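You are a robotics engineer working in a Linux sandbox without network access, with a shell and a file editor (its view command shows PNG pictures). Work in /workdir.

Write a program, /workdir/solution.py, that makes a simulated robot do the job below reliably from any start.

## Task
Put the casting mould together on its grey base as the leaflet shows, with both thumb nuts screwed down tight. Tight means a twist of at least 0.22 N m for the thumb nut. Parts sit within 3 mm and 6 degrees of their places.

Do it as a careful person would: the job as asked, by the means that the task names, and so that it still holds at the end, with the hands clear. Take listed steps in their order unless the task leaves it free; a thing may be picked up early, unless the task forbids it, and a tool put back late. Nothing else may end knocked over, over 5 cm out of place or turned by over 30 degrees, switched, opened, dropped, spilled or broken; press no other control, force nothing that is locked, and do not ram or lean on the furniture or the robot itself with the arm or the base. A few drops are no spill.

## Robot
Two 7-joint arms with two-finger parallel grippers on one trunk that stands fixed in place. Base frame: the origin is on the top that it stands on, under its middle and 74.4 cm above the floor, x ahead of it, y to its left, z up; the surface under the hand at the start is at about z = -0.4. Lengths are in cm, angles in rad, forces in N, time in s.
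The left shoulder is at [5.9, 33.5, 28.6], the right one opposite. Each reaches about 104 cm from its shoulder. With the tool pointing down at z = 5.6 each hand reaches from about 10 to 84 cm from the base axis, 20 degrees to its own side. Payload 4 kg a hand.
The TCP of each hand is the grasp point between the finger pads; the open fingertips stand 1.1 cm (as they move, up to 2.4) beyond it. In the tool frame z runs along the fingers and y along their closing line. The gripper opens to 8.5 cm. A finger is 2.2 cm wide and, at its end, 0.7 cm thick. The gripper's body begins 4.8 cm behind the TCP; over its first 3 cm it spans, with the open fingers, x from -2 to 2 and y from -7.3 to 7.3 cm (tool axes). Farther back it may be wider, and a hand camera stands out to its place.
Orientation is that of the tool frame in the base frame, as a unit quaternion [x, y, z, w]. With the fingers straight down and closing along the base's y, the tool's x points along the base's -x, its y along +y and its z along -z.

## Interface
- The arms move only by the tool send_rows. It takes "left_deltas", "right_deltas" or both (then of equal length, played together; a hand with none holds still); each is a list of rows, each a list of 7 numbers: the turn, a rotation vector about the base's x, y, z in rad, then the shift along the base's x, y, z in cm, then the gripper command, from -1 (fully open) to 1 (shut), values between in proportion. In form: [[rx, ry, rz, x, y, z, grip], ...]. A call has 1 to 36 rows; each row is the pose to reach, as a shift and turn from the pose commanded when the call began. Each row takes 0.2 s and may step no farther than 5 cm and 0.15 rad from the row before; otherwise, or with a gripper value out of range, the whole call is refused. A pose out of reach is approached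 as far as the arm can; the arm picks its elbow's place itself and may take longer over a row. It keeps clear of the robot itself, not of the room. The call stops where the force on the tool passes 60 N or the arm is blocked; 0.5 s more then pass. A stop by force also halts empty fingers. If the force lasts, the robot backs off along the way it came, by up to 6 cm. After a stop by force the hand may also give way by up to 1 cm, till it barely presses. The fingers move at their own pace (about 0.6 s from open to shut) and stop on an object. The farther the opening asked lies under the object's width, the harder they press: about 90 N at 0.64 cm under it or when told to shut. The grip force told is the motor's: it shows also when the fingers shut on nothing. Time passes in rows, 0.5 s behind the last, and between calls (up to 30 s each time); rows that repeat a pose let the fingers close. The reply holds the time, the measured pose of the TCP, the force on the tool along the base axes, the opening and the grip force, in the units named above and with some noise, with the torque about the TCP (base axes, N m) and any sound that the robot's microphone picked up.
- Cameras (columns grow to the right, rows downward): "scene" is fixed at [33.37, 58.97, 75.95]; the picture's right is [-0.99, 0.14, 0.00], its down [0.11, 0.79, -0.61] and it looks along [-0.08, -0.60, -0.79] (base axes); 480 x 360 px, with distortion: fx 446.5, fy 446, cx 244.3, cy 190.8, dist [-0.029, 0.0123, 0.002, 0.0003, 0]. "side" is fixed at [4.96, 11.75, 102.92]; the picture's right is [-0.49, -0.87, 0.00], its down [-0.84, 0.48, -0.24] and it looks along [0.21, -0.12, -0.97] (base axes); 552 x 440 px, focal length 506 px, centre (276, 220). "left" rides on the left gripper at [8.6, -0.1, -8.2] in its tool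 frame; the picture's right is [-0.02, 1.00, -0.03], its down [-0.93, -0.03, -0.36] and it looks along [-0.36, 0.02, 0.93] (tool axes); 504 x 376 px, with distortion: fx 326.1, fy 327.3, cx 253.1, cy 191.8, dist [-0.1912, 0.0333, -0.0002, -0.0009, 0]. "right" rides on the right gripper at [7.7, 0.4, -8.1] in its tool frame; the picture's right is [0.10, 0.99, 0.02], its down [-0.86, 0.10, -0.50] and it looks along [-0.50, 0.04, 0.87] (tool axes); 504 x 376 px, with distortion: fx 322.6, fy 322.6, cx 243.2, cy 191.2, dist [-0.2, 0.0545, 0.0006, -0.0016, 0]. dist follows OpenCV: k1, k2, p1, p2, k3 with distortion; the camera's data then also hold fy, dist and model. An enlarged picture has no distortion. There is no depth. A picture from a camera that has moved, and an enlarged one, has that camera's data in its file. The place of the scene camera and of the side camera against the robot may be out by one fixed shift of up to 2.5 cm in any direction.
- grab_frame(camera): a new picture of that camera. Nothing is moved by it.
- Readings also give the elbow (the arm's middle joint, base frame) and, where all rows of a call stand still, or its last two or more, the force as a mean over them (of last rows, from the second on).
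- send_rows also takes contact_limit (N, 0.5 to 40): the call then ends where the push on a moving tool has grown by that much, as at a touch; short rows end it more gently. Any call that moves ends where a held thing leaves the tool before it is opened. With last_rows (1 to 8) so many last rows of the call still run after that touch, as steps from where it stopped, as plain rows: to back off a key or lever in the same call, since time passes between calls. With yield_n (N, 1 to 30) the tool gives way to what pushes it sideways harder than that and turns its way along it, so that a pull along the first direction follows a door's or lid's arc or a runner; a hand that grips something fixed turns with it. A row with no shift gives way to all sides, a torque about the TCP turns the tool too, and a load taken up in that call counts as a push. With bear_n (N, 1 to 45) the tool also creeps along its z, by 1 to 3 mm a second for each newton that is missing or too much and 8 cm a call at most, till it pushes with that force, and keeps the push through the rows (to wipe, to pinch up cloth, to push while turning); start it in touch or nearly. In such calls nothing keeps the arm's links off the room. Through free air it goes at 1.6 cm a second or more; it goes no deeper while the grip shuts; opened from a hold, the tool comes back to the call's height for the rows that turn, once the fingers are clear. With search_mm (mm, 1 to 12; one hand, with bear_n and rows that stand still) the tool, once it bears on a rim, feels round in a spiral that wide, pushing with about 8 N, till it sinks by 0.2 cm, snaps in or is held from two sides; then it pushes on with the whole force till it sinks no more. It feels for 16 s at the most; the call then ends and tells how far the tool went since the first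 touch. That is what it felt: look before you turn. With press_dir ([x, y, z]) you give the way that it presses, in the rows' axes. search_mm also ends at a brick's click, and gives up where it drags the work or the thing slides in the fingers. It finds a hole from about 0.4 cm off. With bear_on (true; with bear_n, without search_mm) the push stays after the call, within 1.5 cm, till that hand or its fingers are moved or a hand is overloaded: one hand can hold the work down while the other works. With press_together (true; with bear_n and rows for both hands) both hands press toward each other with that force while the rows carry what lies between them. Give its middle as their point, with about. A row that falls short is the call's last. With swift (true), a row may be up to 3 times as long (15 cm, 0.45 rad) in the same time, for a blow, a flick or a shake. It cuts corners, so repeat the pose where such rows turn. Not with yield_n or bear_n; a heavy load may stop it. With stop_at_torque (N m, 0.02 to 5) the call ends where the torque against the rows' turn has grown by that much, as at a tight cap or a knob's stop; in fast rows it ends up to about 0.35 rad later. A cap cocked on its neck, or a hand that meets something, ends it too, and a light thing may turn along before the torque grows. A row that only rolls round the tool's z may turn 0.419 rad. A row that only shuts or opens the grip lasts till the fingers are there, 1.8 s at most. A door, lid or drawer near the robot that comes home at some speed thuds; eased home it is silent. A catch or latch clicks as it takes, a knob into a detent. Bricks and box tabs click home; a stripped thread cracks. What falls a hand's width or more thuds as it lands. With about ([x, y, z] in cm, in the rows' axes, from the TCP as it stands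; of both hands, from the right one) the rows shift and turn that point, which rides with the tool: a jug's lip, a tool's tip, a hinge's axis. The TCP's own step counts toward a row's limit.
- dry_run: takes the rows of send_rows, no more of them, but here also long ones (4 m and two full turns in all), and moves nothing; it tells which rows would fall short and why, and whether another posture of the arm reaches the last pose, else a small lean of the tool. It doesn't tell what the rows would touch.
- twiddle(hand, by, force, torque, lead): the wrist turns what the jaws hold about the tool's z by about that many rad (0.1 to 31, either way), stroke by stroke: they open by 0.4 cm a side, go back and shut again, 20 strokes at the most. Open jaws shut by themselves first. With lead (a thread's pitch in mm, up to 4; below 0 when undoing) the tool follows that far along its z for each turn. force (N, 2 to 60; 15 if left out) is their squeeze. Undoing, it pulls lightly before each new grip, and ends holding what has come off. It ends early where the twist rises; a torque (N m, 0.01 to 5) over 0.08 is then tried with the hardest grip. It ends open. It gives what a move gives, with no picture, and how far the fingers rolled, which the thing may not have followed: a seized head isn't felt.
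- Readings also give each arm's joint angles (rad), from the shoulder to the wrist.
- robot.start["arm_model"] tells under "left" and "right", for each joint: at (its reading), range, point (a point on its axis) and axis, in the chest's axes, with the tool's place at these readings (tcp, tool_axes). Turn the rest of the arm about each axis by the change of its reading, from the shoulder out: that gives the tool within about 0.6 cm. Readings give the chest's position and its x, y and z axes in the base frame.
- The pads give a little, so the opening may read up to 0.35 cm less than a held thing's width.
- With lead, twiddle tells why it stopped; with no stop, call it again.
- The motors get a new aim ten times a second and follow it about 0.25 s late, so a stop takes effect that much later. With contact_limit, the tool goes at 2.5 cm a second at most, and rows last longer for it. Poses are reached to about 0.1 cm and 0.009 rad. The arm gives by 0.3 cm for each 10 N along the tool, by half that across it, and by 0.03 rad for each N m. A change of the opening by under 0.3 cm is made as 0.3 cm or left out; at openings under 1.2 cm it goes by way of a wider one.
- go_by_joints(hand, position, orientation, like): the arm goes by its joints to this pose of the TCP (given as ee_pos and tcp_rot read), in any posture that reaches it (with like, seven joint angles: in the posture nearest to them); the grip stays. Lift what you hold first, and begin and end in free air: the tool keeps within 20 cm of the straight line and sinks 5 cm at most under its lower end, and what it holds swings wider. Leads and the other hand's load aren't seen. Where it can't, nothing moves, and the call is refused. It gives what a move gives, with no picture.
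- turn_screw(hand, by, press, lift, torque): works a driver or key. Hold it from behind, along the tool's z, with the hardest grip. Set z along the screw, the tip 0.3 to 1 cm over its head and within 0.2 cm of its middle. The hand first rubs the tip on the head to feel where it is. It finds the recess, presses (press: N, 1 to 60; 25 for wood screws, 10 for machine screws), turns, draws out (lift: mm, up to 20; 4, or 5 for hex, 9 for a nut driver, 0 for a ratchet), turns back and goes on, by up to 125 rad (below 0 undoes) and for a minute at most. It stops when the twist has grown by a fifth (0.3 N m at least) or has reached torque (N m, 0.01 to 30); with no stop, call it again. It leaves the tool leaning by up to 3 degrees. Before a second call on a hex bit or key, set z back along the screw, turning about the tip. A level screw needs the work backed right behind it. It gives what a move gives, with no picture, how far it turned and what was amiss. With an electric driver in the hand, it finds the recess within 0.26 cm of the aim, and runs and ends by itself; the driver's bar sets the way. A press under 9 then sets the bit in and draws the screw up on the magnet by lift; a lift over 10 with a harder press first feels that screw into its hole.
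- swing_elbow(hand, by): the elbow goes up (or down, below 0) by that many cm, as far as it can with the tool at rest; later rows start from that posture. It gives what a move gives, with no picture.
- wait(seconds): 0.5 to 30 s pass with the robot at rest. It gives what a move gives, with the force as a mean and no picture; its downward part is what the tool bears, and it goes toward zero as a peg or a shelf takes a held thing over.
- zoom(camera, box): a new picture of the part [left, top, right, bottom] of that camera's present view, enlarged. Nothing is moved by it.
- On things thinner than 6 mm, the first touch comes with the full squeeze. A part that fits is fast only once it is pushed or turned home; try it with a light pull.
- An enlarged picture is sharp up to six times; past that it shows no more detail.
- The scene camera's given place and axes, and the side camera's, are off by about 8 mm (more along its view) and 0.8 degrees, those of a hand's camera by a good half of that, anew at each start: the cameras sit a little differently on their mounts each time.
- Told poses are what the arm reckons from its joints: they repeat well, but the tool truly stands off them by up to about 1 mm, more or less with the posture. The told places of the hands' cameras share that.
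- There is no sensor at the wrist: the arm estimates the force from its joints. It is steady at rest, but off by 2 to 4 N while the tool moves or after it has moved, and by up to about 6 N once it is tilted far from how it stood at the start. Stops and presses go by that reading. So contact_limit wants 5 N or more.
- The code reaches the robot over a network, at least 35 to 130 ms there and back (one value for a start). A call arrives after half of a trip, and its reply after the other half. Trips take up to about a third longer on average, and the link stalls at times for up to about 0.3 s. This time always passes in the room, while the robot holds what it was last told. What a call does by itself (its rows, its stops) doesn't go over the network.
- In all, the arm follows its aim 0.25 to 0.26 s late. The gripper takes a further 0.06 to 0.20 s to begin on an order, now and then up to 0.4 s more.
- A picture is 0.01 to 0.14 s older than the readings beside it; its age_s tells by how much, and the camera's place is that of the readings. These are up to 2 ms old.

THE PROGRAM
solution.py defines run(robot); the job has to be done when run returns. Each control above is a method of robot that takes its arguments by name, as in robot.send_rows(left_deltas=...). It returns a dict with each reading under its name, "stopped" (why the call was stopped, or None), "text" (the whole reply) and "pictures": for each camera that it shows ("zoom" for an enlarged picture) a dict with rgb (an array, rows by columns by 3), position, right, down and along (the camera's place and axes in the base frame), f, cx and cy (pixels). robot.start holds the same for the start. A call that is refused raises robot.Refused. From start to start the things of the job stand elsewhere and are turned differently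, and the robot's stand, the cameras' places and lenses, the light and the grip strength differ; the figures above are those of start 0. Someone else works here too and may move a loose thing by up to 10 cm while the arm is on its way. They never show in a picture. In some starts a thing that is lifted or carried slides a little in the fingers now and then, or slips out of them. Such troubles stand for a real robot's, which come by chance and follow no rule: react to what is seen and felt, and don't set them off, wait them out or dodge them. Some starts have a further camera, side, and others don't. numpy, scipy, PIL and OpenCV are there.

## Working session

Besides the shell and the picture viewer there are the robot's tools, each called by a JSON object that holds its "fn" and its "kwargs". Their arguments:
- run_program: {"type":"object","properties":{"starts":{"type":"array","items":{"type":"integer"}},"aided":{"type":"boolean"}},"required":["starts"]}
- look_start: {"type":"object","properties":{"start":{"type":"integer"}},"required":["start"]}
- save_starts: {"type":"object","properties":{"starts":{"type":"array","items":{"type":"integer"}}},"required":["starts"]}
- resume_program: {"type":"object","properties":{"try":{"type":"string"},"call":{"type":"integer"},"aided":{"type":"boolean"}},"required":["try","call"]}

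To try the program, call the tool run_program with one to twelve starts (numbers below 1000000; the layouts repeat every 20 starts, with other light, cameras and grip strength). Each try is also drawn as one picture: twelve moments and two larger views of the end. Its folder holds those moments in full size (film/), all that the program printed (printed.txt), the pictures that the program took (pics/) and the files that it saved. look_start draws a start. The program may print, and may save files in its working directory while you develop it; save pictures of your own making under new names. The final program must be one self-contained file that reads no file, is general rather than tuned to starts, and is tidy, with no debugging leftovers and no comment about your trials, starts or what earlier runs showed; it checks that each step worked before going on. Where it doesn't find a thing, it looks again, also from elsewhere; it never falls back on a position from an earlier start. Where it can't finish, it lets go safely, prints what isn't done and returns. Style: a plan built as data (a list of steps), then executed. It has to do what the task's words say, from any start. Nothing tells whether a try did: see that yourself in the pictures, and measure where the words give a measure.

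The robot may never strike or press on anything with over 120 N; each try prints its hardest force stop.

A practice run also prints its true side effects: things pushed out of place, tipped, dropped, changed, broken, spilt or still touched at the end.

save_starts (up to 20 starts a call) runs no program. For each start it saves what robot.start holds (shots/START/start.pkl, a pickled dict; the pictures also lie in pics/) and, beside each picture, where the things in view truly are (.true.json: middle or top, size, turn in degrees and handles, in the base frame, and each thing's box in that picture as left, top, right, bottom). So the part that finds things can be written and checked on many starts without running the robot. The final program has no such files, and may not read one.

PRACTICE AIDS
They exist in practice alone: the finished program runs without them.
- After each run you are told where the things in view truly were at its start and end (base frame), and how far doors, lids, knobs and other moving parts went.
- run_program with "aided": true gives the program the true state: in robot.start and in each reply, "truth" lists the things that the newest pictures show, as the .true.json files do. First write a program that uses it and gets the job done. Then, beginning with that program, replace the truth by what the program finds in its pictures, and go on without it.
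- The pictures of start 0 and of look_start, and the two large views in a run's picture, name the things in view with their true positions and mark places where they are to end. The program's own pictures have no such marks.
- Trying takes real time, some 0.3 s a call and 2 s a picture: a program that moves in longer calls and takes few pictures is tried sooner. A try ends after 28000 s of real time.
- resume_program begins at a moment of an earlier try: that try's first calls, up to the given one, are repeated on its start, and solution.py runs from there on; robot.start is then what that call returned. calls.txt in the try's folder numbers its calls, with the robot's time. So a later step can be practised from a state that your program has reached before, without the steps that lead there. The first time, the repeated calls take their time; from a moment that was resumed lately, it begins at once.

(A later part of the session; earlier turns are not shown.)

```bash
cd /workdir && sed -n 1,300p src/g_job.py
```

```text
# ---------------------------------------------------------------- looking

# Where the cameras stand and what they look at, to cover the table.
LOOKOUTS = [("right", (32, -14, 40), (30, -24)), ("right", (22, -8, 38), (10, -14)),
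            ("right", (32, 5, 40), (34, 5)), ("left", (30, 34, 40), (30, 32)),
            ("left", (22, 10, 38), (10, 14))]
MORE_LOOKOUTS = [("left", (22, 48, 36), (12, 44)), ("left", (36, 22, 36), (42, 24)),
                 ("right", (38, -20, 36), (44, -24)), ("right", (28, -28, 36), (24, -38))]
# The last joint's angle, the tool's lean and its height over the base, for calibration.
CALIBRATION_VIEWS = [(2.4, 0, 20), (2.4, 0, 12), (1.2, 0.5, 12), (0, 0, 12), (0, -0.45, 14), (-1.6, 0.2, 12)]


class Eyes:
    """Finds things with the hand cameras and keeps the scene up to date."""

    def __init__(self, hands, scene, pilot):
        self.hands, self.scene, self.pilot = hands, scene, pilot

    def overview(self, name, eye, target):
        """Four enlarged pictures from about that place; none if the arm can't get there."""
        hand = self.hands[HANDS.index(name)]
        stance = self.pilot.viewpoint(hand, hand.facing(eye, (*target, 0)))
        if not stance:
            return []
        self.pilot.go(hand, stance)
        return [hand.picture(low, low + 0.52) for low in 0.48 * np.array([(0, 0), (1, 0), (0, 1), (1, 1)])]

    def survey(self):
        """Finds the base and the mat, calibrates the cameras, and notes where the parts lie."""
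        scene = self.scene
        stops = [pictures for lookout in LOOKOUTS if (pictures := self.overview(*lookout))]
        found, scale = spot_base(stops[-3:], 1.8)
        if found.support < 0.5:
            raise Setback("the base was not found")
        scene.base, scene.scale = Part(None, Shape(*base_model(), scale), found.pose), scale
        scene.furnish(*spot_mat(stops, scene.table - 0.5))
        self.calibrate()
        for picture in itertools.chain(*stops):
            picture.hand.correct(picture)
        scene.furnish(*spot_mat(stops, scene.table))
        scene.shapes = {kind: Shape(*kind.model(), scene.scale) for kind in KINDS}
        scene.parts = [Part(kind, scene.shapes[kind], scene.base.pose, astray=True)
                       for kind in KINDS for _ in seats_of(kind)]
        for kind in KINDS:
            self.spot(kind, stops)
        for lookout in MORE_LOOKOUTS:
            if any(part.astray for part in scene.parts) and (pictures := self.overview(*lookout)):
                for kind in filter(scene.strays, KINDS):
                    self.spot(kind, [pictures])

    def calibrate(self):
        scene, sightings = self.scene, []
        for hand in self.hands[::-1]:
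            greys = []
            for view in CALIBRATION_VIEWS[::1 if hand.joints[6] > 0.4 else -1]:
                stance = self.calibration_stance(hand, *view)
                if not stance:
                    continue
                self.pilot.go(hand, stance)
                picture = hand.picture_of(scene.base.pose[None, :3, 3], 9)
                found = fit(scene.base.shape, scene.base.pose, [picture], (1.2, 1.2, 1.8, 0.02, 0.02, 0.06))
                found = closely(scene.base.shape, found.pose, [picture], (1, 1, 1, 0.1, 0.1, 0.1))
                if found.support > 0.75:
                    sightings.append((hand.name, picture.told, inverse(picture.pose) @ found.pose))
                    greys.append(grey_of(found.pose, scene.scale, picture))
            if len(greys) < 3:
                raise Setback(f"the {hand.name} camera saw too little of the base")
            hand.balance = hand.balance * 90 / np.median(greys, 0)
        pose, scene.scale, corrections = calibrate(sightings, scene.scale)
        scene.base = Part(None, Shape(*base_model(), scene.scale), pose)
        scene.table = pose[2, 3] - BASE_THICKNESS * scene.scale
        for hand in self.hands:
            hand.correction = corrections[hand.name]

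    def calibration_stance(self, hand, roll, tilt, height):
        middle = self.scene.base.pose[:3, 3]
        sideways = np.cross(Z, unit((middle - hand.chain.points[0]) * (1, 1, 0)))
        for lean in (0, 0.3, 0.6):
            poses = [shift(middle + height * Z) @ turn(lean * sideways) @ turn(yaw * Z) @ DOWN @ turn(tilt * Y)
                     for yaw in np.arange(16) * PI / 8]
            stances = [self.pilot.viewpoint(hand, [pose]) for pose in poses]
            stance = cheapest(s._replace(cost=abs(s.joints[6] - roll)) for s in stances if s)
            if stance and stance.cost < 0.7:
                return stance
        return None

    def standing_height(self, kind):
        return self.scene.table + self.scene.shapes[kind].half[2] + kind.plate * RACK_FLOOR * self.scene.scale

    def stands(self, part):
        """Whether a part stands upright on the table or in the rack."""
        upright = abs(part.pose[2, 2]) if part.kind.reversible else part.pose[2, 2]
        return upright > 0.99 and abs(part.pose[2, 3] - self.standing_height(part.kind)) < 0.4

    def spot(self, kind, stops):
        """Finds the missing parts of a kind, as far as the pictures show them standing upright."""
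        scene, shape = self.scene, self.scene.shapes[kind]
        hidden = [scene.floor(RACK_TOP * scene.scale)] if kind.plate else []
        found = []
        for pictures in stops:
            matches = standing_matches(kind, shape, pictures, self.standing_height(kind),
                                       area_around(pictures[0].eye, 38))
            for score, pose in [match for match in matches if self.vacant(kind, match[1])][:6]:
                result = fit(shape, pose, pictures, (0.25, 0.25, 0.1, 0, 0, 0.3 / np.linalg.norm(shape.half[:2])),
                             hidden + scene.things() + scene.stand)
                if result.support > 0.72 and result.share > 0.4:
                    found.append((score + result.support, result.pose))
        for _, pose in sorted(found, key=lambda pair: -pair[0]):
            if scene.strays(kind) and self.vacant(kind, pose):
                scene.note(scene.strays(kind)[0], pose)
                if kind.plate:
                    scene.slots.append(pose)

    def vacant(self, kind, pose):
        """Whether a part can be here: not in another thing, nor among the neighbour's round caps."""
        if kind.turns == 0 and (inverse(self.scene.mat) @ pose)[1, 3] > self.scene.edges[1]:
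            return False
        return clearance(np.array([[*pose[:3, 3], 0.7]]), self.scene.things() + self.scene.stand) > 0

    def look_at(self, target, reach, flaw=lambda ray: 12 * (1 - ray[2])):
        """A picture of what lies within reach of a target, from above unless flaw() says otherwise."""
        hand = self.pilot.look(target, flaw)
        return hand and hand.picture_of(target[None], reach)

    def places_round(self, pose):
        """Places that cover the table, from that pose outward."""
        scene, (right, left) = self.scene, self.scene.edges
        grid = apply(scene.mat, np.array([(x, y, 1) for x in (-2, -17, -32, -47)
                                          for y in np.linspace(right + 5, left + 3, 7)]))
        here = np.r_[pose[:2, 3], scene.table + 1]
        return [here, *sorted(grid, key=lambda place: np.linalg.norm(place - here))]

    def find_mould(self):
        scene, mould, level = self.scene, self.scene.mould(), shift(self.scene.base.pose[2, 3] * Z)
        for place in self.places_round(scene.base.pose)[:6]:
            if picture := self.look_at(place, 24):
                view = FlatView([picture], level, 0.25, area_around(place, 28))
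                fits = [fit(mould, pose @ turn(yaw * Z), [picture], (0.6, 0.6, 0.1, 0, 0, 0.06), scene.stand)
                        for _, pose in view.matches(scene.base.shape, spun(level, 2, 0.08), level[2, 3], least=0.1)[:5]
                        for yaw in (0, PI)]
                found = max(fits, key=lambda f: f.evidence * (1 - 0.02 * angle(f.pose, scene.base.pose)),
                            default=Fit(None))
                if found.support > 0.65 and found.share > 0.6:
                    scene.move_mould(raised(found.pose, level[2, 3] - found.pose[2, 3]))
                    scene.base.astray = False
                    return
        raise Setback("the mould was not found")

    def search(self, part):
        """Looks all over the table for a part that may lie in any attitude."""
        scene = self.scene
        for place in self.places_round(part.pose):
            picture = self.look_at(place, 9 + part.shape.reach)
            leads = self.leads(part, picture, place) if picture else []
            for _ in range(2):
                near = [lead for lead in leads if distance(lead, leads[0]) < 2.5]
                leads = [lead for lead in leads if distance(lead, leads[0]) >= 2.5]
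                if near and (pose := self.confirm(part, near[:5])) is not None:
                    for other in scene.parts:
                        inside = clearance(skin(other.solids(), 0.7), part.shape.solids(pose)) < -0.2
                        other.astray |= inside and other.seat is None
                    scene.note(part, pose)
                    return

    def possible(self, part, pose, depth):
        """Whether a part can lie so, without being another one of its kind or that deep in something fixed."""
        scene = self.scene
        if any(not other.astray and alike(part.kind, other.pose, pose, 1.2, 0.4) for other in scene.parts):
            return False
        fixed = [scene.floor(), *scene.base.solids()]
        return clearance(skin(part.shape.solids(pose), 1.0), fixed) > -depth

    def tumble(self, part, pose, pictures):
        """Fits a part whose pose is only roughly known in every respect."""
        for slack in (1.0, 0.4):
            pose = fit(part.shape, pose, pictures, slack * np.array([0.6, 0.6, 2, 0.22, 0.22, 0.12]),
                       self.scene.solids([part]), pointing(pose[:3, 3], pictures[0].eye)).pose
        fits = [self.snap(part, pose, picture) for picture in pictures]
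        return Fit(pose, min(f.support for f in fits), min(f.share for f in fits), sum(f.evidence for f in fits))

    def snap(self, part, pose, picture):
        """Fits a part to one picture, by no more than a camera's place may be out."""
        return fit(part.shape, pose, [picture], (0.25, 0.25, 0.2, 0, 0, 0.01), self.scene.solids([part]),
                   pointing(pose[:3, 3], picture.eye))

    def way_up(self, part, pose, pictures):
        """How much the pictures speak for a pose, and against the same one turned over."""
        if part.kind.reversible:
            return 0
        telling, solids, total = part.shape.unlike(FLIP), self.scene.solids([part]), 0
        for picture in pictures:
            seen = self.snap(part, pose, picture).pose
            one, other = (closely(telling, way, [picture], (0.03, 0.03, 0.03, 0, 0, 0), solids).evidence
                          for way in (seen, seen @ FLIP))
            face_on = unit(apply(inverse(pose), picture.eye))[1] ** 2
            total += (one - other) * (face_on if part.kind.plate else 0.2)
        return total

    def leads(self, part, picture, place):
        """The poses at which one picture seems to show a part, the likeliest first."""
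        scene, kind, shape = self.scene, part.kind, part.shape
        tinted, solids = kind.colour.mask(picture.rgb).astype(np.float32), scene.solids()
        if tinted.mean() < 0.001:
            return []
        known = np.vstack([other.shape.contour(other.pose, picture.eye)[0]
                           for other in [scene.base, *scene.parts] if not other.astray])
        standing = standing_matches(kind, shape, [picture], self.standing_height(kind), area_around(place, 22))
        guesses = []
        for pose in ([pose for _, pose in standing[:6]]
                     + tumbled_matches(kind, shape, picture, place, known[picture.shows(known, solids)])[:400]):
            fresh = len(guesses) < 24 and not any(alike(kind, pose, other, 1.5, 0.3) for other in guesses)
            if fresh and self.possible(part, pose, 2.5):
                guesses.append(pose)

        def tint(pose):
            points = skin(shape.solids(pose), 0.5)[:, :3]
            return lookup(tinted, picture.project(points)[None])[0] @ picture.shows(points, solids) / len(points)

        fits = sorted((self.tumble(part, pose, [picture]) for pose in guesses if tint(pose) > 0.15),
                      key=lambda found: -found.evidence)
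        return [found.pose for found in fits if found.support > 0.55 and self.possible(part, found.pose, 1.5)]

    def confirm(self, part, leads):
        """The pose of a part as pictures from two sides agree on it, or None."""
        middle, reach, axis = leads[0][:3, 3], part.shape.reach + 2, leads[0][:3, 2 - part.kind.plate]
        first = self.look_at(middle, reach)
        second = first and self.look_at(middle, reach, lambda ray: (
            20 * abs(ray @ unit(first.eye - middle) - 0.78) + 6 * max(0.45 - abs(ray @ axis), 0)))
        if not second:
            return None
        found = max((self.tumble(part, pose, [first, second]) for pose in leads), key=lambda f: f.evidence)
        found = max((self.tumble(part, found.pose @ flip, [first, second]) for flip in (np.eye(4), FLIP)),
                    key=lambda f: f.evidence)
        if found.support < 0.6 or found.share < 0.25 or not self.possible(part, found.pose, 0.5):
            return None
        overturned = self.way_up(part, found.pose, [first, second]) < 0
        return self.settled(part, found.pose @ FLIP if overturned else found.pose)

    def settled(self, part, pose):
        """The pose made exact where it shows that the part lies level, or on the table."""
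        up = pose[2, :3]
        axis = np.round(0.5 * up / np.cos(0.08))
        pose = pose @ turn(np.cross(axis, up))
        if not part.kind.turns:
            pose = pose @ turn(np.arctan2(pose[2, 1], pose[2, 0]) * Z)
        lift = apply(pose, part.shape.points)[:, 2].min() - self.scene.table
        return raised(pose, -lift) if lift < 0.3 else pose

    def refit(self, part, pictures, slack, pivot=None):
        return fit(part.shape, part.pose, pictures, slack, self.scene.solids([part]), pivot)

    def check_loose(self, hand, part, slack):
        """Looks whether a part still lies as it lay, and notes its exact place."""
        picture = hand.picture_of(part.points(), 1 + slack)
        spin = 0.1 * bool(part.kind.turns or abs(part.pose[2, 2]) < 0.99)
        found = self.refit(part, [picture], (slack, slack, 0.02, 0, 0, spin), shift(part.pose[:3, 3]))
        if found.support < 0.5:
            part.astray = True
            raise Setback(f"a {part.kind.name} is not where it was")
        part.pose = found.pose

    def mould_pictures(self, hand, part, slack):
        """Pictures of a part at the mould from both hands, made to agree on where the mould is."""
        scene, mould, pictures = self.scene, self.scene.mould(), []
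        others = scene.solids(scene.built()) + (part.solids() if part.astray else [])
        foot = shift(*part.pose[:2, 3], scene.base.pose[2, 3] + 1)
        points = np.vstack([part.points(), apply(foot, np.r_[np.eye(3), -np.eye(3)] * (4, 4, 1))])
        for viewer in (hand, self.pilot.other(hand)):
            picture = viewer.picture_of(points, 2.5)
            picture.fingers += [b.at(hand.pose) for b in finger_boxes(hand.opening) if viewer is not hand]
            found = fit(mould, scene.base.pose, [picture], (slack, slack, 0.15, 0.002, 0.002, 0.05 * slack),
                        others, foot)
            if found.support > 0.45:
                if not pictures:
                    scene.move_mould(found.pose)
                picture.reseat(scene.base.pose @ inverse(found.pose))
                pictures.append(picture)
        if not pictures:
            scene.base.astray = True
            raise Setback("the mould is not where it was")
        return pictures

    def check_held(self, hand, pictures, slack):
        """Measures how the part lies in the fingers."""
        part = hand.load
        for slide in (slack, 1.4):
            slip = (slide, 0.15, slide, 0.02, 0.3 * slide, 0.01)
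            found = self.refit(part, pictures, slip, hand.pose @ shift(0, 0, 1.5))
            if found.support > 0.5:
                spin = difference(np.eye(4), inverse(found.pose) @ part.pose)[5] * (not part.kind.turns)
                part.pose = found.pose @ turn(spin * Z)
                hand.hold = inverse(part.pose) @ hand.pose
                if self.way_up(part, part.pose, pictures) < -2:
                    hand.hold = FLIP @ hand.hold
                    raise Setback(f"the {part.kind.name} is upside down in the fingers")
                return
        raise Setback(f"the {part.kind.name} does not show in the fingers")
```

```bash
cd /workdir && sed -n 300,610p src/g_job.py
```

```text
    def sight_spot(self, hand, spot, slack):
        """Measures the held part over a free spot; gives that spot."""
        self.check_held(hand, [viewer.picture_of(hand.load.points(), 2) for viewer in self.hands], slack)
        return spot

    def sight_seat(self, hand, seat, slack):
        """Measures the held part against the mould; gives the pose at which it will go in."""
        part, scene = hand.load, self.scene
        pictures = self.mould_pictures(hand, part, slack)
        self.check_held(hand, pictures, slack)
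        guides = scene.guides(part.shape, seat) if part.kind.plate else []
        for guide in guides:
            found = self.refit(guide, pictures, (0.06, 0.06, 0.01, 0, 0, 0.06 / guide.shape.half[0]))
            if found.support > 0.6 and found.share > 0.3:
                guide.pose = found.pose
        place = scene.base.pose @ seat
        if not guides:
            return place
        arms = np.array([difference(place, guide.pose)[:3] for guide in guides]) * (1, 1, 0)
        plays = np.array([difference(scene.base.pose @ guide.seat, guide.pose)[:3] for guide in guides]) * (1, 1, 0)
        return moved(place, np.r_[plays.mean(0), np.cross(arms, plays).sum(0) / (arms ** 2).sum()])

    def check_seated(self, hand, part):
        """Looks whether a part that was let go sits in its seat."""
        pictures = self.mould_pictures(hand, part, 0.25)
        found = self.refit(part, pictures, (0.2, 0.2, 0.3, 0.03, 0.03, 0.05 * bool(part.kind.turns)))
        if found.support > 0.5:
            self.scene.note(part, found.pose)
        if part.seat is None:
            part.astray = True
            raise Setback(f"a {part.kind.name} does not sit in its place")

    def check_nut(self, hand, nut):
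        """Measures where a nut is on its stud; gives the gap under it."""
        found = self.refit(nut, self.mould_pictures(hand, nut, 0.4), (0.1, 0.1, 0.5, 0, 0, 0))
        if found.support < 0.45:
            nut.seat, nut.astray = None, True
            raise Setback("a thumb nut does not show on its stud")
        nut.pose = found.pose
        return self.scene.gap_under(nut)


# ---------------------------------------------------------------- the work

# Where a part is tried in turn, round the place at which it should go in.
PROBES = [(0, 0), (0, 0), (0.06, 0), (-0.06, 0), (0, 0.06), (0, -0.06), *circle(0.12, count=8)]
ATTITUDES = [turn(vector) for vector in (0 * X, PI * X, PI / 2 * X, -PI / 2 * X, PI / 2 * Y, -PI / 2 * Y)]
TRIES = 12
FREE_TWIST, SNUG_TWIST, ENOUGH_TWIST, FIRM_TWIST, TIGHT_TWIST = 0.07, 0.13, 0.26, 0.33, 0.45  # N m


class Worker:
    """Carries out the steps of the plan."""

    def __init__(self, robot):
        readings = dict(robot.start)
        self.hands = [Hand(robot, name, readings) for name in HANDS]
        self.scene = Scene(self.hands)
        self.pilot = Pilot(self.hands, self.scene)
        self.eyes = Eyes(self.hands, self.scene, self.pilot)

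    def carry_out(self, step):
        """Works at a step, again and again after setbacks; tells whether it got done."""
        for _ in range(TRIES):
            try:
                for hand in sorted(self.hands, key=lambda hand: bool(hand.load)):
                    hand.leave()
                step.action(self, *step.arguments)
                return True
            except Setback as setback:
                print(f"{step.what}: {setback}")
        return False

    def look_over(self):
        self.eyes.survey()

    def take_stock(self, kind):
        if self.scene.base.astray:
            self.eyes.find_mould()
        for part in self.scene.strays(kind):
            self.eyes.search(part)

    def fill_seats(self, kind, seats):
        """Fits all parts of a kind; one that can't go in as it is held is put down or passed on first."""
        scene, pilot, rise = self.scene, self.pilot, kind.entry * self.scene.scale + 1.5
        for _ in range(8 * len(seats)):
            self.take_stock(kind)
            places = [scene.base.pose @ seat for seat in scene.open_seats(kind)]
            hand = next((hand for hand in self.hands if hand.load), None)
            if not places:
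                return
            if not hand:
                self.pick(self.choose(kind, places, rise))
            elif (kind is not NUT or hand.hold[2, 2] < -0.995) and (access := pilot.put(hand, places, rise)):
                self.insert(hand, access)
            elif access := pilot.put(hand, scene.spots(hand.load), 3.0):
                self.set_down(hand, access)
            elif meeting := pilot.meeting(hand, places, rise):
                self.hand_over(hand, meeting)
            else:
                self.put_aside(hand)
        raise Setback(f"no grip on a {kind.name} served")

    def choose(self, kind, places, rise):
        parts = self.scene.loose(kind)
        if not parts:
            raise Setback(f"no {kind.name} was found")
        fallen = [part for part in parts if not self.eyes.stands(part)]
        parts = fallen or parts
        grasp = (self.pilot.grasp(parts, places, rise, TILTS[:1] if kind is NUT else TILTS)
                 or self.pilot.grasp(parts, self.scene.spots(parts[0]), 3.0) or self.pilot.salvage(parts))
        if not grasp:
            parts[0].astray = True
            raise Setback(f"a {kind.name} can't be reached")
        return grasp

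    def pick(self, grasp):
        hand, part, access = grasp.hand, grasp.part, grasp.access
        part.pose = access.place
        hand.grip(WIDEST)
        self.pilot.enter(hand, access)
        self.eyes.check_loose(hand, part, 0.6)
        hand.grip(grasp.width + GAPE)
        hand.move(shift(3 * access.way) @ part.pose @ grasp.grip, 1.8)
        self.eyes.check_loose(hand, part, 0.3)
        part.astray = True
        self.take(grasp)
        part.astray = False
        hand.leave()

    def take(self, grasp):
        """Brings the open fingers round a part and shuts them on it."""
        hand, part = grasp.hand, grasp.part
        goal = part.pose @ grasp.grip
        hand.sink(goal, 0.3, grasp.access.way)
        if distance(hand.pose, goal) > 0.45:
            raise Setback(f"the fingers met something on the way to a {part.kind.name}")
        hand.grip(0)
        if not hand.feels(grasp.width):
            hand.asked = min(max(grasp.width, hand.opening) + GAPE, WIDEST)
            raise Setback(f"the fingers missed a {part.kind.name}")
        hand.load, hand.hold, hand.width = part, grasp.grip, grasp.width

    def hand_over(self, giver, meeting):
        grasp, part = meeting.take, giver.load
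        taker = grasp.hand
        self.pilot.enter(giver, meeting.give)
        taker.grip(WIDEST)
        self.pilot.travel(taker, grasp.access.hover)
        taker.visit = grasp.access
        giver.move(meeting.give.place @ giver.hold, 1.8)
        self.eyes.sight_spot(giver, None, 0.7)
        taker.grip(grasp.width + GAPE)
        taker.move(part.pose @ grasp.grip @ shift(-4 * Z), 1.8)
        self.eyes.sight_spot(giver, None, 0.3)
        self.take(grasp)
        self.release(giver)
        giver.leave()
        taker.leave()

    def lower(self, hand, access, entry, sight):
        """Lowers the held part into the place that sight() gives, and feels round where it catches."""
        part = hand.load
        self.pilot.enter(hand, access)
        self.pilot.watch(hand, part, hand.hold)
        height, misses = entry * self.scene.scale, 0
        hand.move(raised(sight(0.7), height + 1.2) @ hand.hold, 1.0)
        while misses < len(PROBES):
            place = moved(sight(0.3), np.r_[PROBES[misses], 0, 0, 0, 0])
            hand.move(raised(place, height + 0.6) @ hand.hold, 0.3)
            hand.sink(raised(place, -0.3) @ hand.hold, 0.16)
            reached = part.pose[2, 3] - place[2, 3]
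            if reached < 0.15:
                return
            misses, height = 0 if reached < height - 0.3 else misses + 1, reached
            hand.move(raised(hand.pose, 1.0), 0.5)
        raise Setback(f"a {part.kind.name} does not go in")

    def release(self, hand):
        hand.load = None
        hand.grip(hand.opening + 1.0)

    def set_down(self, hand, access):
        entry = hand.load.kind.plate * (RACK_TOP - RACK_FLOOR)
        self.lower(hand, access, entry, lambda slack: self.eyes.sight_spot(hand, access.place, slack))
        hand.load.pose = access.place
        self.release(hand)
        hand.leave()

    def put_aside(self, hand):
        """Puts the held part down on whichever face the grip allows."""
        for attitude in ATTITUDES:
            if access := self.pilot.put(hand, self.scene.spots(hand.load, attitude), 3.0):
                self.set_down(hand, access)
                return
        raise Setback(f"there is no place to put a {hand.load.kind.name} down")

    def insert(self, hand, access):
        part, seat = hand.load, inverse(self.scene.base.pose) @ access.place
        self.lower(hand, access, part.kind.entry, lambda slack: self.eyes.sight_seat(hand, seat, slack))
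        part.astray = True
        if part.kind is NUT:
            hand.load = None
            hand.twist(2 * PI, FREE_TWIST, PITCH * self.scene.scale)
        else:
            self.release(hand)
        hand.move(raised(hand.pose, 3), 1)
        self.eyes.check_seated(hand, part)
        hand.leave()

    def reach_nut(self, nut):
        """Brings a hand over a nut on its stud, and the other one's camera beside it."""
        grasp = cheapest(grasp for hand in self.hands for grasp in self.pilot.picks(hand, nut, NUT.pinches[0], 0, []))
        if not grasp:
            raise Setback("a thumb nut can't be reached")
        grasp.hand.grip(grasp.width + GAPE)
        self.pilot.enter(grasp.hand, grasp.access)
        self.pilot.watch(grasp.hand, nut, grasp.grip)
        self.eyes.check_nut(grasp.hand, nut)
        return grasp

    def turn_nut(self, grasp, by, torque):
        hand, middle = grasp.hand, (grasp.part.pose @ grasp.grip)[:3, 3]
        hand.width = grasp.width
        hand.sink(shift(middle) @ turn(yaw_of(hand.pose @ DOWN) * Z) @ DOWN, 0.3)
        held = hand.twist(by, torque, PITCH * self.scene.scale)
        hand.leave()
        return held

    def run_down(self, gap):
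        """Runs the nuts down to that far above the collar: one tightened alone would lever it up."""
        self.fill_seats(NUT, seats_of(NUT))
        for nut in self.scene.all_of(NUT):
            for torque in (FREE_TWIST, FREE_TWIST, SNUG_TWIST):
                grasp = self.reach_nut(nut)
                way = self.scene.gap_under(nut) - gap
                held = self.turn_nut(grasp, 2 * PI * way / (PITCH * self.scene.scale), torque)
                if self.eyes.check_nut(grasp.hand, nut) < (4 if held else 2) * gap:
                    break
            else:
                raise Setback("a thumb nut does not go down")

    def tighten(self, *torques):
        """Turns each nut till it holds against the first of the torques that the fingers don't slip under."""
        self.fill_seats(NUT, seats_of(NUT))
        for nut in sorted(self.scene.all_of(NUT), key=self.scene.gap_under, reverse=True):
            for torque in torques:
                grasp = self.reach_nut(nut)
                if self.turn_nut(grasp, 8, torque):
                    break
            else:
                raise Setback("a thumb nut is not tight yet")
            if self.eyes.check_nut(grasp.hand, nut) > 0.15:
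                raise Setback("a thumb nut is stuck above the collar")

    def stand_back(self):
        for hand in self.hands:
            if hand.load:
                self.put_aside(hand)
        for hand in self.hands:
            self.pilot.park(hand)


# ---------------------------------------------------------------- the plan
# A seat is (x, y, z, yaw) in the base's frame, in the kit's proportions.

Step = namedtuple("Step", "what action arguments", defaults=((),))
STAND_BACK = Step("take the hands clear", Worker.stand_back)
PLAN = [
    Step("look over the table", Worker.look_over),
    Step("set the square cores on their pegs", Worker.fill_seats,
         (SQUARE_CORE, [(i * CORE_AT, -i * CORE_AT, CORE_HALF, 0) for i in BOTH])),
    Step("set the round cores on their pegs", Worker.fill_seats,
         (ROUND_CORE, [(i * CORE_AT, i * CORE_AT, CORE_HALF, 0) for i in BOTH])),
    Step("stand the posts in their sockets", Worker.fill_seats,
         (POST, [(i * POST_AT, j * POST_AT, 1.5, 0) for i in BOTH for j in BOTH])),
    Step("slide the walls into the posts", Worker.fill_seats,
         (WALL, [(0, i * POST_AT, 2, 0) for i in BOTH] + [(i * POST_AT, 0, 2, PI / 2) for i in BOTH])),
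    Step("hang the blue divider in the walls", Worker.fill_seats, (BLUE_DIVIDER, [(0, 0, 2, 0)])),
    Step("cross it with the yellow divider", Worker.fill_seats, (YELLOW_DIVIDER, [(0, 0, 2, PI / 2)])),
    Step("lay the collar over the studs", Worker.fill_seats, (COLLAR, [(0, 0, WALL_TOP + 0.4, 0)])),
    Step("start the thumb nuts on the studs", Worker.fill_seats,
         (NUT, [(i * STUD_X, 0, COLLAR_TOP + NUT_HALF + NUT_TRAVEL, 0) for i in BOTH])),
    Step("run both nuts down to the collar", Worker.run_down, (0.05,)),
    Step("draw both nuts snug", Worker.tighten, (SNUG_TWIST,)),
    Step("tighten both nuts", Worker.tighten, (TIGHT_TWIST, FIRM_TWIST, ENOUGH_TWIST)),
    Step("try that both nuts hold", Worker.tighten, (FIRM_TWIST, ENOUGH_TWIST)),
    STAND_BACK,
]


def seats_of(kind):
    return next(step.arguments[1] for step in PLAN if step.arguments[:1] == (kind,))


def run(robot):
    worker = Worker(robot)
    for index, step in enumerate(PLAN):
        if not worker.carry_out(step):
            worker.carry_out(STAND_BACK)
            print("Not done: " + "; ".join(rest.what for rest in PLAN[index:]))
            return
    print("The mould is put together, with both thumb nuts tight.")
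```

```bash
cd /workdir && cat dev/tail_log.py dev/tail_drop.py dev/env.py dev/mock.py dev/leads_test.py dev/confirm_test.py dev/tail_x.py dev/lg.sh dev/ev.sh; ls; ls -d */ | head -50
```

```text
# ======== DEV ONLY
import pickle, traceback, sys, os, time
np.set_printoptions(suppress=True, linewidth=200, precision=3)
_S = dict(n=0, t=0.0, k=0, W=None, keep=[])
def log(*a): open('log.txt', 'a').write('%d %.0f ' % (_S['n'], _S['t']) + ' '.join(map(str, a)) + '\n')
def f2(v, d=2): return ','.join(('%.' + str(d) + 'f') % x for x in np.ravel(v))
_call = Hand.call
def _logged(self, control, **a):
    _S['n'] += 1
    try: r = _call(self, control, **a)
    except Exception as e:
        log('RAISED', control, f2(self.pose[:3, 3]), 'w %.2f' % self.opening); raise
    _S['t'] = r.get('t', _S['t']); _S['stopped'] = r['stopped']
    if control == 'zoom' and 'truth' in r: _S['truth'] = r['truth']
    if control == 'zoom': _S['z'] = _S.get('z', -1) + 1; return r
    o = {k: v for k, v in a.items() if k not in ('hand', 'position', 'orientation', 'like') and 'deltas' not in k}
    rows = a.get(self.name + '_deltas')
    extra = [l for l in r['text'].split('\n') if not l.startswith(('left_', 'right_', 't:', 'chest')) and l.strip()]
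    log(' ', self.name[0].upper(), control[:5], ('%dx %s' % (len(rows), f2(rows[-1][3:6]))) if rows else '', o or '', '->', f2(self.pose[:3, 3]),
        'F', f2(self.read('contact_force'), 0), 'w %.2f g %.0f' % (self.opening, self.read('grasp_force')),
        ('q ' + f2(self.joints) + ' dq %.2f' % np.abs(self.joints - a['like']).max()) if 'like' in a else '', 'T ' + f2(self.read('ft_torque')) if o else '', ' | '.join(extra)[:700])
    return r
Hand.call = _logged
def _overlay(shape, pose, p, others, text, pre='o'):
    t = Trace(shape, pose, p, others, pose); im = np.ascontiguousarray(p.raw.copy())
    for u, w in zip(t.pixels, t.weights): cv2.circle(im, tuple((u * 16).astype(int)), 14, (255, 0, 0) if w == 1 else (0, 255, 0), -1, cv2.LINE_AA, 4)
    cv2.putText(im, text, (4, 18), 0, .6, (255, 255, 0), 2)
    _S['k'] += 1; cv2.imwrite(pre + '%04d_%03d.jpg' % (_S['n'], _S['k']), im[..., ::-1], [1, 85])
_pinit = Picture.__init__
def _pinit2(self, *a, **k): _pinit(self, *a, **k); self.z = _S.get('z', -1)
Picture.__init__ = _pinit2
_winit = Worker.__init__
RESUME = None
def _winit2(self, robot):
    _S['W'] = self
    if RESUME:
        class R: start = pickle.load(open('/workdir/runs/%s/start.pkl' % RESUME[0], 'rb'))
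        _winit(self, R); _restore(self, pickle.load(open('/workdir/runs/%s/snap_%d.pkl' % RESUME, 'rb'))); _S['n'] = RESUME[1]; self.eyes.survey = lambda: None
        for h in self.hands: h.robot = robot
    else: R = robot; _winit(self, robot)
    pickle.dump(dict(R.start), open('start.pkl', 'wb'))
Worker.__init__ = _winit2
_fit = fit
def fit(shape, pose, pictures, slack, others=(), pivot=None):
    f = _fit(shape, pose, pictures, slack, others, pivot); fr = sys._getframe(1)
    if fr.f_code.co_name == 'refit': fr = fr.f_back
    fn = fr.f_code.co_name
    if fn in ('spot', 'spot_base', '<listcomp>', 'calibrate', 'tumble'): return f
    sc = _S['W'].scene; name = next((k.name for k, s in sc.shapes.items() if s is shape), 'M').split()[-1]
    d = difference(pose, f.pose); R = pivot[:3, :3] if fn == 'check_held' and pivot is not None else np.eye(3) if name == 'M' else pose[:3, :3]
    log('fit', fn.replace('mould_pictures', pictures[0].hand.name[0]), name, '%.2f/%.2f' % (f.support, f.share), 'd', f2(d[:3] @ R * 100, 0), f2(d[3:] @ R * 1000, 0))
    for p in pictures: _overlay(shape, f.pose, p, others, '%d %s %.2f' % (_S['n'], name, f.support))
    _S['keep'].append(dict(n=_S['n'], name=next((k.name for k, s in sc.shapes.items() if s is shape), 'M'), fn=fn, prior=pose, pose=f.pose, slack=slack, pivot=pivot, others=[tuple(b) for b in others], scale=sc.scale, support=f.support,
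        pics=[dict(z=p.z, cam=p.pose, told=p.told, focal=p.focal, centre=p.centre, fingers=[tuple(b) for b in p.fingers], balance=p.hand.balance, tool=p.hand.tool_in(p)) for p in pictures]))
    return f
_sink = Hand.sink
def _sink2(self, goal, *a, **k):
    r = _sink(self, goal, *a, **k); log('SINK', f2(difference(goal, self.pose)[:3] * 100, 0), 'stop' if _S['stopped'] else '', 'F', f2(self.read('contact_force'), 0)); return r
Hand.sink = _sink2
def _gs(g): return 'none' if not g else '%s cost %.2f (%.2f) tilt %.0f w %.1f from %s' % (g.hand.name, g.cost, g.access.cost, np.degrees(np.arccos(np.clip(-g.grip[2, 2], -1, 1))), g.width, f2(g.access.place[:3, 3], 1))
def _wrap(cls, name, text):
    old = getattr(cls, name)
    def new(self, *a, **k):
        t = time.process_time(); r = old(self, *a, **k); log(text(self, r, *a), 'cpu %.1f' % (time.process_time() - t)); return r
    setattr(cls, name, new)
def _ps(P): return 'none' if P is None else f2(P[:3, 3]) + ' up ' + f2(P[2, :3])
_wrap(Pilot, 'grasp', lambda s, g, parts, *a: 'GRASP %s %s' % (parts[0].kind.name, _gs(g)))
_wrap(Pilot, 'salvage', lambda s, g, parts, *a: 'SALVAGE %s %s' % (parts[0].kind.name, _gs(g)))
_wrap(Pilot, 'put', lambda s, r, *a: 'PUT ' + ('%.2f %s' % (r.cost, f2(r.place[:3, 3], 1)) if r else 'none'))
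_wrap(Pilot, 'meeting', lambda s, r, *a: 'MEET ' + ('%.2f %s' % (r.cost, _gs(r.take)) if r else 'none'))
_wrap(Eyes, 'leads', lambda s, r, part, pic, place: 'LEADS %s at %s: %d %s' % (part.kind.name, f2(place[:2], 0), len(r), _ps(r[0]) if r else ''))
_wrap(Eyes, 'confirm', lambda s, r, *a: 'CONFIRM %s %s' % (_ps(r), ' '.join('%.2f/%.2f/%.0f' % f[1:] for f, *_ in _S['tb'][-2:] if len(_[1]) > 1)))
_wrap(Eyes, 'check_nut', lambda s, r, *a: 'NUTGAP %.3f' % r)
_tumble = Eyes.tumble; _S['tb'] = []
def _tumble2(self, part, pose, pictures):
    f = _tumble(self, part, pose, pictures); _S['tb'] = _S['tb'][-3:] + [(f, part, pictures)]; return f
Eyes.tumble = _tumble2
def _pd(p): return dict(z=p.z, cam=p.pose, told=p.told, focal=p.focal, centre=p.centre, fingers=[tuple(b) for b in p.fingers], balance=p.hand.balance, tool=p.hand.tool_in(p))
_confirm = Eyes.confirm
def _confirm2(self, part, leads):
    r = _confirm(self, part, leads); f, _, pictures = max(_S['tb'][-2:], key=lambda t: t[0].evidence)
    for p in pictures: _overlay(part.shape, f.pose, p, self.scene.solids([part]), '%d confirm %.2f %s' % (_S['n'], f.support, r is not None), 'c')
    pickle.dump(dict(state=_state(), part=self.scene.parts.index(part), leads=leads, pics=[_pd(p) for p in pictures], result=r, truth=_S.get('truth')), open('confirm_%d.pkl' % _S['n'], 'wb'))
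    return r
Eyes.confirm = _confirm2
_leads = Eyes.leads
def _leads2(self, part, pic, place):
    pickle.dump(dict(state=_state(), part=self.scene.parts.index(part), place=place, pic=_pd(pic), truth=_S.get('truth')), open('leads_%d.pkl' % _S['n'], 'wb'))
    return _leads(self, part, pic, place)
Eyes.leads = _leads2
def _state():
    w = _S['W']; sc = w.scene
    return dict(hands=[dict(correction=h.correction, balance=h.balance, hold=h.hold, width=h.width, asked=h.asked, load=h.load and sc.parts.index(h.load) + 1) for h in w.hands], readings={k: v for k, v in w.hands[0].readings.items() if k.startswith(HANDS)},
        table=sc.table, scale=sc.scale, base=sc.base.pose, lost=sc.base.astray, mat=_S.get('mat'), slots=list(sc.slots), parts=[(p.kind.name, p.pose, p.seat, p.astray) for p in sc.parts])
def _restore(w, S):
    sc = w.scene; sc.table, sc.scale, sc.slots = S['table'], S['scale'], S['slots']; sc.furnish(*S['mat'])
    sc.base = Part(None, Shape(*base_model(), sc.scale), S['base'], None, S['lost']); sc.shapes = {kind: Shape(*kind.model(), sc.scale) for kind in KINDS}; K = {k.name: k for k in KINDS}
    sc.parts = [Part(K[n], sc.shapes[K[n]], *rest) for n, *rest in S['parts']]
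    for h, d in zip(w.hands, S['hands']):
        h.__dict__.update(d); h.load = sc.parts[d['load'] - 1] if d['load'] else None; h.readings.update(S['readings']); h.aim = h.pose
_stock = Worker.take_stock
def _stock2(self, kind):
    pickle.dump(_state(), open('snap_%d.pkl' % _S['n'], 'wb')); _stock(self, kind)
Worker.take_stock = _stock2
_route = Pilot.route
def _route2(self, *a):
    t = time.process_time(); r = _route(self, *a)
    if r: log('ROUTE', len(r), 'cpu %.1f' % (time.process_time() - t))
    return r
Pilot.route = _route2
_spot = Eyes.spot
def _spot2(self, kind, stops, *a, **k):
    t = time.process_time(); r = _spot(self, kind, stops, *a, **k)
    log('SPOT', kind.name, [f2(p.pose[:3, 3], 1) for p in self.scene.loose(kind)], 'k %.4f table %.2f cpu %.1f' % (self.scene.scale, self.scene.table, time.process_time() - t)); return r
Eyes.spot = _spot2
_furnish = Scene.furnish
def _furnish2(self, *a): _furnish(self, *a); _S['mat'] = a
Scene.furnish = _furnish2
_survey = Eyes.survey
def _survey2(self):
    _survey(self); pickle.dump(dict(mat=_S['mat'], nuts=[p.pose[:2, 3] for p in self.scene.loose(NUT)]), open('layout.pkl', 'wb'))
Eyes.survey = _survey2
_sinit = Setback.__init__
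def _sinit2(self, *a): _sinit(self, *a); log('SETBACK', *a)
Setback.__init__ = _sinit2
_print = print
def print(*a):
    if a != _S.get('last'): _print(*a)
    _S['last'] = a
_run = run
def run(robot):
    try: _run(robot)
    except Exception: log(traceback.format_exc()); print('EXC', traceback.format_exc()[-120:])
    pickle.dump(_S['keep'], open('fits.pkl', 'wb')); log('END cpu %.0f' % time.process_time())


# fault injection: let go of a share of the carried parts on the way
DROP = dict(p=0.5, most=1); _swing = Hand.swing; _dropped = {}
def _swing2(self, goal, joints):
    if 'rng' not in _S: _S['rng'] = np.random.default_rng(int(abs(self.told_mount[0, 3]) * 1e6) + DROP.get('seed', 0))
    rng, part = _S['rng'], self.load
    if part and self.pose[2, 2] < -0.6 and _dropped.get(part.kind.name, 0) < DROP['most'] and rng.random() < DROP.get(part.kind.name, DROP['p']):
        _dropped[part.kind.name] = _dropped.get(part.kind.name, 0) + 1
        t = rng.choice([0.03, rng.random(), 0.97], p=[.2, .7, .1]); q = self.joints + t * (joints - self.joints); P = self.chain.tools(q[None])[0]; _swing(self, P, q)
        v = difference(P, goal); v = np.r_[unit(v[:3]) * min(np.linalg.norm(v[:3]) / 4, rng.uniform(0.3, 3)), 0, 0, 0]
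        log('DROP', part.kind.name, f2(part.pose[:3, 3], 1)); self.load = None; self.asked = self.width + 0.4
        self.send(np.outer([.5, 1.5, 2.5, 3.5], v)); self.grip(0); self.load = part; self.send(np.zeros((1, 6)))
    _swing(self, goal, joints)
Hand.swing = _swing2
TRIES = 5
import os
os.environ['OMP_NUM_THREADS']=os.environ['OPENBLAS_NUM_THREADS']='1'
import sys,glob,pickle,time; sys.path.insert(0,'/workdir')
for _f in sorted(glob.glob('/workdir/src/*.py')): exec(compile(open(_f).read(),_f,'exec'))
from truth import truth
from mont import mont
np.set_printoptions(suppress=True,linewidth=160,precision=3)
def overlay(shape,pose,p,others=(),im=None):
    t=Trace(shape,pose,p,others,pose)
    if im is None: im=cv2.resize(p.rgb.clip(0,255).astype(np.uint8),None,fx=2,fy=2,interpolation=cv2.INTER_CUBIC)
    for u,w in zip(t.pixels,t.weights): cv2.circle(im,tuple(((u*2+.5)*16).astype(int)),24,(255,0,0) if w==1 else (255,255,0),-1,cv2.LINE_AA,4)
    return im
def wire(im,p,b,col=(255,0,0),k=2):
    o=rectangle(b.half[0],b.half[1],b.corner); o=np.r_[o,o[:1]]
    L=[apply(b.pose,np.c_[o,np.full(len(o),z)]) for z in (-b.half[2],b.half[2])]
    segs=[(l[i],l[i+1]) for l in L for i in range(len(o)-1)]+[(L[0][i],L[1][i]) for i in range(0,len(o),1 if not b.corner else 3)]
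    for a,c in segs:
        P=np.linspace(a,c,12); P=P[((P-p.eye)@p.pose[:3,2])>2]
        if len(P)>1: cv2.polylines(im,[np.clip(p.project(P)*k+.5*(k-1),-9999,9999).astype(np.int32)],False,col,1,cv2.LINE_AA)
    return im
def load7(s):
    CAL=pickle.load(open('/workdir/dev/cal2.pkl','rb'))
    D=pickle.load(open(f'/workdir/runs/007_start{s}/data.pkl','rb')); B,k,C,W=CAL[s]
    class R: start=pickle.load(open(f'/workdir/shots/{s}/start.pkl','rb'))
    H={h:Hand(R,h,R.start) for h in HANDS}
    def mk(d,h):
        H[h].correction,H[h].balance=C[h],90/W[h]; p=Picture(d,H[h]); H[h].correct(p); p.fingers=[b.at(H[h].tool_in(p)) for b in finger_boxes(8.5)]; return p
    return B,k,H,[[mk(d,h) for d in L] for h,tag,L in D if tag=='survey'],R.start
from PIL import Image
def pic_of(run,f):
    p=Picture.__new__(Picture); p.raw=np.array(Image.open(sorted(glob.glob(f'/workdir/runs/{run}/pics/*_zoom.png'),key=lambda n:int(n.split('/')[-1].split('_')[0]))[f['z']]).convert('RGB')); p.rgb=(p.raw*f['balance']).astype(np.float32)
    p.pose,p.told,p.focal,p.centre,p.lens,p.size=f['cam'],f['told'],f['focal'],f['centre'],np.zeros(5),np.array(p.raw.shape[1::-1]); p.fingers=[Box(*b) for b in f['fingers']]; return p
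import json
def zoom_files(run): return sorted(glob.glob(f'/workdir/runs/{run}/pics/*_zoom.png'),key=lambda n:int(n.split('/')[-1].split('_')[0]))
def worker_of(run,S):
    class R: start=pickle.load(open(f'/workdir/runs/{run}/start.pkl','rb'))
    w=Worker(R); sc=w.scene; sc.table,sc.scale,sc.slots=S['table'],S['scale'],list(S['slots']); sc.furnish(*S['mat'])
    sc.base=Part(None,Shape(*base_model(),sc.scale),S['base'],None,S['lost']); sc.shapes={kind:Shape(*kind.model(),sc.scale) for kind in KINDS}; K={k.name:k for k in KINDS}
    sc.parts=[Part(K[n],sc.shapes[K[n]],*rest) for n,*rest in S['parts']]
    for h,d in zip(w.hands,S['hands']):
        h.__dict__.update(d); h.load=sc.parts[d['load']-1] if d['load'] else None; h.readings.update(S['readings']); h.aim=h.pose
    return w
def snaps(run): return sorted(int(f.split('_')[-1][:-4]) for f in glob.glob(f'/workdir/runs/{run}/snap_*.pkl'))
def pk(run,name): return pickle.load(open(f'/workdir/runs/{run}/{name}.pkl','rb'))
def zoom_pic(run,z,hand):
    f=zoom_files(run)[z]; d=json.load(open(f[:-3]+'json')); d['rgb']=np.array(Image.open(f).convert('RGB'))
    p=Picture(d,hand); hand.correct(p); p.fingers=[b.at(hand.tool_in(p)) for b in finger_boxes(8.5)]; return p
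"""Smoke test: runs the built solution.py on a kinematic stand-in with stubbed vision."""
import os,sys,pickle,time,shutil
os.environ['OMP_NUM_THREADS']=os.environ['OPENBLAS_NUM_THREADS']='1'
sys.path.insert(0,'/workdir'); from truth import truth
import numpy as np
from scipy.spatial.transform import Rotation as Ro
def main(s):
    d=f'/tmp/mock{s}'; shutil.rmtree(d,ignore_errors=True); os.makedirs(d); os.chdir(d)
    G={'__name__':'sol'}; sys.modules['sol']=type(sys)('sol'); exec(compile(open('/workdir/solution.py').read(),'solution.py','exec'),G); g=type('g',(),G)
    class Robot:
        class Refused(Exception): pass
        def __init__(o):
            o.start=pickle.load(open(f'/workdir/shots/{s}/start.pkl','rb')); o.r={k:v for k,v in o.start.items() if k.startswith(('left','right'))}; o.t=0
            o.H={h:G['Hand'](o,h,o.r) for h in G['HANDS']}
        def put(o,h,P,like):
            q,c=o.H[h].chain.postures(P); i=np.abs(q-like).max(1).argmin()
            o.r.update({h+'_ee_pos':P[:3,3].copy(),h+'_tcp_rot':Ro.from_matrix(P[:3,:3]).as_quat(),h+'_joint angles':like if np.abs(q[i]-like).max()<.03 else q[i]})
        def rep(o,stopped=None,text=''): return dict(o.r,stopped=stopped,text=text,t=o.t)
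        def go_by_joints(o,hand,position,orientation,like):
            o.t+=max(2,np.abs(o.H[hand].joints-like).max()/.6); o.put(hand,G['shift'](position)@G['turn'](Ro.from_quat(orientation).as_rotvec()),np.array(like)); return o.rep()
        def send_rows(o,left_deltas=None,right_deltas=None,**k):
            h='left' if left_deltas else 'right'; R=np.array(left_deltas or right_deltas); D=np.diff(np.r_[np.zeros((1,7)),R],axis=0); o.t+=.6+.2*len(R)
            assert len(R)<=36 and np.linalg.norm(D[:,3:6],axis=1).max()<=5 and np.linalg.norm(D[:,:3],axis=1).max()<=.42,R
            P=G['moved'](o.H[h].pose,np.r_[R[-1,3:6],R[-1,:3]]); w=(1-R[-1,6])/2*8.5; old=o.r[h+'_width']; stop=None
            hand=[x for x in W[0].hands if x.name==h][0]
            if 'contact_limit' in k and hand.load and R[-1,5]<0: P[2,3]+=.3; stop='touch'
            if not hand.load or w>old: o.r[h+'_width']=max(w,WID[0]) if w<old and old<8 else w
            o.put(h,P,o.H[h].joints); return o.rep(stop)
        def zoom(o,camera,box):
            C=o.H[camera].pose@o.H[camera].told_mount
            return dict(pictures=dict(zoom=dict(rgb=np.zeros((376,504,3),np.uint8),position=C[:3,3],right=C[:3,0],down=C[:3,1],along=C[:3,2],f=330,cx=252,cy=188)),text='',stopped=None)
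        def twiddle(o,hand,by,torque,**k):
            o.r[hand+'_width']=4.1; o.t+=by*4
            for n in W[0].scene.all_of(G['NUT']):
                if n.seat is not None and G['distance'](n.pose,o.H[hand].pose)<4: n.pose=G['raised'](n.pose,-min(by*.019,W[0].scene.gap_under(n)))
            return dict(o.rep('the twist at the wrist rose to the torque asked for' if torque>.1 else None),**{'fingers rolled':by})
        def wait(o,**k): return o.rep()
    W=[];WID=[0]
    def survey(e):
        sc=e.scene; T=truth(s); b=[t for t in T if t['name']=='mould base'][0]; sh,tu,Z=G['shift'],G['turn'],G['Z']
        k=sc.scale=b['size'][0]/18.52; sc.table=b['foot_top_z'][0]
        sc.base=G['Part'](None,G['Shape'](*G['base_model'](),k),sh(*b['centre'][:2],sc.table+1.8*k)@tu(np.radians(b['yaw'])*Z))
        sc.shapes={K:G['Shape'](*K.model(),k) for K in G['KINDS']}
        f=f'/workdir/dev/layouts/{s%20}.pkl'; L=pickle.load(open(f,'rb')) if os.path.exists(f) else None
        T=T+[dict(name='thumb nut',centre=c,yaw=0) for c in (L['nuts'] if L else [(10,10),(30,-38)])]
        for K in G['KINDS']:
            for t in T:
                if t['name']==K.name:
                    P=sh(*t['centre'][:2],sc.table+sc.shapes[K].half[2]+K.plate*G['RACK_FLOOR']*k)@tu(np.radians(t['yaw'])*Z); sc.parts.append(G['Part'](K,sc.shapes[K],P))
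                    if K.plate: sc.slots.append(P)
        if L: sc.furnish(*L['mat'])
        else: sc.furnish(sh(max(p.pose[0,3] for p in sc.parts if p.pose[1,3]>-5)+3,0,sc.table),(min(-41,min(p.pose[1,3] for p in sc.parts)-3),max(p[1,3] for p in sc.slots)+6),(3,15))
        if os.environ.get('TWEAK'): exec(os.environ['TWEAK'],G,dict(sc=sc))
    G['Eyes'].survey=survey
    wi=G['Worker'].__init__
    def wi2(o,*a): wi(o,*a); W.append(o)
    G['Worker'].__init__=wi2
    pk=G['Worker'].take
    def pk2(o,gr,*a): WID[0]=gr.width; return pk(o,gr,*a)
    G['Worker'].take=pk2
    G['roughly']=lambda shape,pose,*a,**k:pose
    G['closely']=lambda shape,pose,*a,**k:G['Fit'](pose,.9,.9)
    G['_overlay']=lambda *a:None
    t=time.time(); r=Robot(); G['run'](r)
    L=open('log.txt').read().split('\n') if os.path.exists('log.txt') else []
    print(s,'robot %.0fs cpu %.0fs'%(r.t,time.time()-t),'seated',len(W[0].scene.built())-1,' '.join((lambda w:w[2][0]+'NONE' if 'none' in w else w[2][0].strip('G')+w[w.index('cost')-1][0]+w[w.index('tilt')+1].replace('-0','0')+':'+w[w.index('cost')+1][:3])(l.split()) for l in L if 'GRASP' in l or 'SALV' in l or 'MEET' in l),flush=True)
for s in sys.argv[1:]: main(int(s))
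exec(open('/workdir/dev/env.py').read())
run=sys.argv[1]
for f in sorted(glob.glob(f'/workdir/runs/{run}/leads_*.pkl')):
    D=pickle.load(open(f,'rb')); w=worker_of(run,D['state']); part=w.scene.parts[D['part']]; p=pic_of(run,D['pic']); t=time.time()
    L=w.eyes.leads(part,p,D['place']); print(f[-8:],part.kind.name,len(L),[ (P[:3,3],P[2,:3]) for P in L[:2]],'%.1fs'%(time.time()-t))
exec(open('/workdir/dev/env.py').read())
for run in sys.argv[1:]:
    run,_,only=run.partition(':')
    for f in sorted(glob.glob(f'/workdir/runs/{run}/confirm_{only or "*"}.pkl'),key=lambda f:int(f.split('_')[-1][:-4])):
        D=pickle.load(open(f,'rb')); w=worker_of(run,D['state']); part=w.scene.parts[D['part']]; P=[pic_of(run,p) for p in D['pics']]
        if len(P)<2: continue
        it=iter(P); w.eyes.look_at=lambda *a:next(it); r=w.eyes.confirm(part,D['leads'])
        print(run,f.split('_')[-1][:-4],part.kind.name,'was',None if D['result'] is None else D['result'][2,:3].round(2),'now',None if r is None else (r[:3,3].round(1),r[2,:3].round(2),np.round(w.eyes.tumble(part,r,P)[1:],2),'%.1f'%w.eyes.way_up(part,r,P)))


RESUME = ('018_start0', 556)
def _probe(w):
    w.hands[0].call('wait', seconds=30)
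    for tq in (0.25, 0.35, 0.45, 0.45, 0.6, 0.8, 1.0, 1.3):
        for i, nut in enumerate(w.scene.all_of(NUT)):
            g = w.reach_nut(nut); gap = w.eyes.check_nut(g.hand, nut); h = g.hand; h.width = g.width
            h.sink(shift((nut.pose @ g.grip)[:3, 3]) @ turn(yaw_of(h.pose @ DOWN) * Z) @ DOWN, 0.3)
            r = h.call('twiddle', hand=h.name, by=3.0, torque=tq, lead=1.15); h.asked = h.width + GAPE
            print(i, tq, '%.2f' % gap, r.get('fingers rolled'), (r['stopped'] or '')[-22:], r.get('heard', ''))
            h.leave()
    print([k for k in r if not k.startswith(HANDS)])
PLAN.insert(-1, Step('probe', _probe))
PLAN[:] = [s for s in PLAN if 'snug' not in s.what]
#!/bin/bash
# lg.sh run from to [pattern]
awk -v a=$2 -v b=$3 '$1>=a && $1<=b' /workdir/runs/$1/log.txt | sed -E "s/(right|left) joints allow[^]]*\]( \| )?//; s/'contact_limit': /cl/; s/check_//; s/d\(tool\)/d/; s/send_ //; s/  +/ /g; s/stops so far: [0-9]+( \| )?//; s/; the commanded pose is now the measured one//" | grep -E "${4:-.}" | cut -c1-${5:-200}
#!/bin/bash
# ev.sh run from to : events in short
awk -v a=${2:-0} -v b=${3:-9999} '$1>=a && $1<=b' /workdir/runs/$1/log.txt | grep -E "SETBACK|LEADS|CONFIRM|SALV|MEET|DROP|PUT none|GRASP.*none|SHOVE|Error" | sed -E 's/^([0-9]+) [0-9]+ /\1 /; s/ cpu [0-9.]+//; s/(square|round|corner|mould|thumb|pouring) //; s/SETBACK //; s/slipped out of the fingers/slipped/; s/refused go_by_joints: it found no way there; nothing moved/refused/; s/([0-9]\.[0-9])[0-9],/\1,/g; s/^[0-9]+ (GRASP.*|PUT) none/-/' | paste -sd'|'
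build.sh
dev
ed.py
lay.py
lib0.py
mont.py
pics
runs
shots
solution.py
src
start0
summ.py
summ.txt
truth.py
v
dev/
pics/
runs/
shots/
src/
start0/
v/
```

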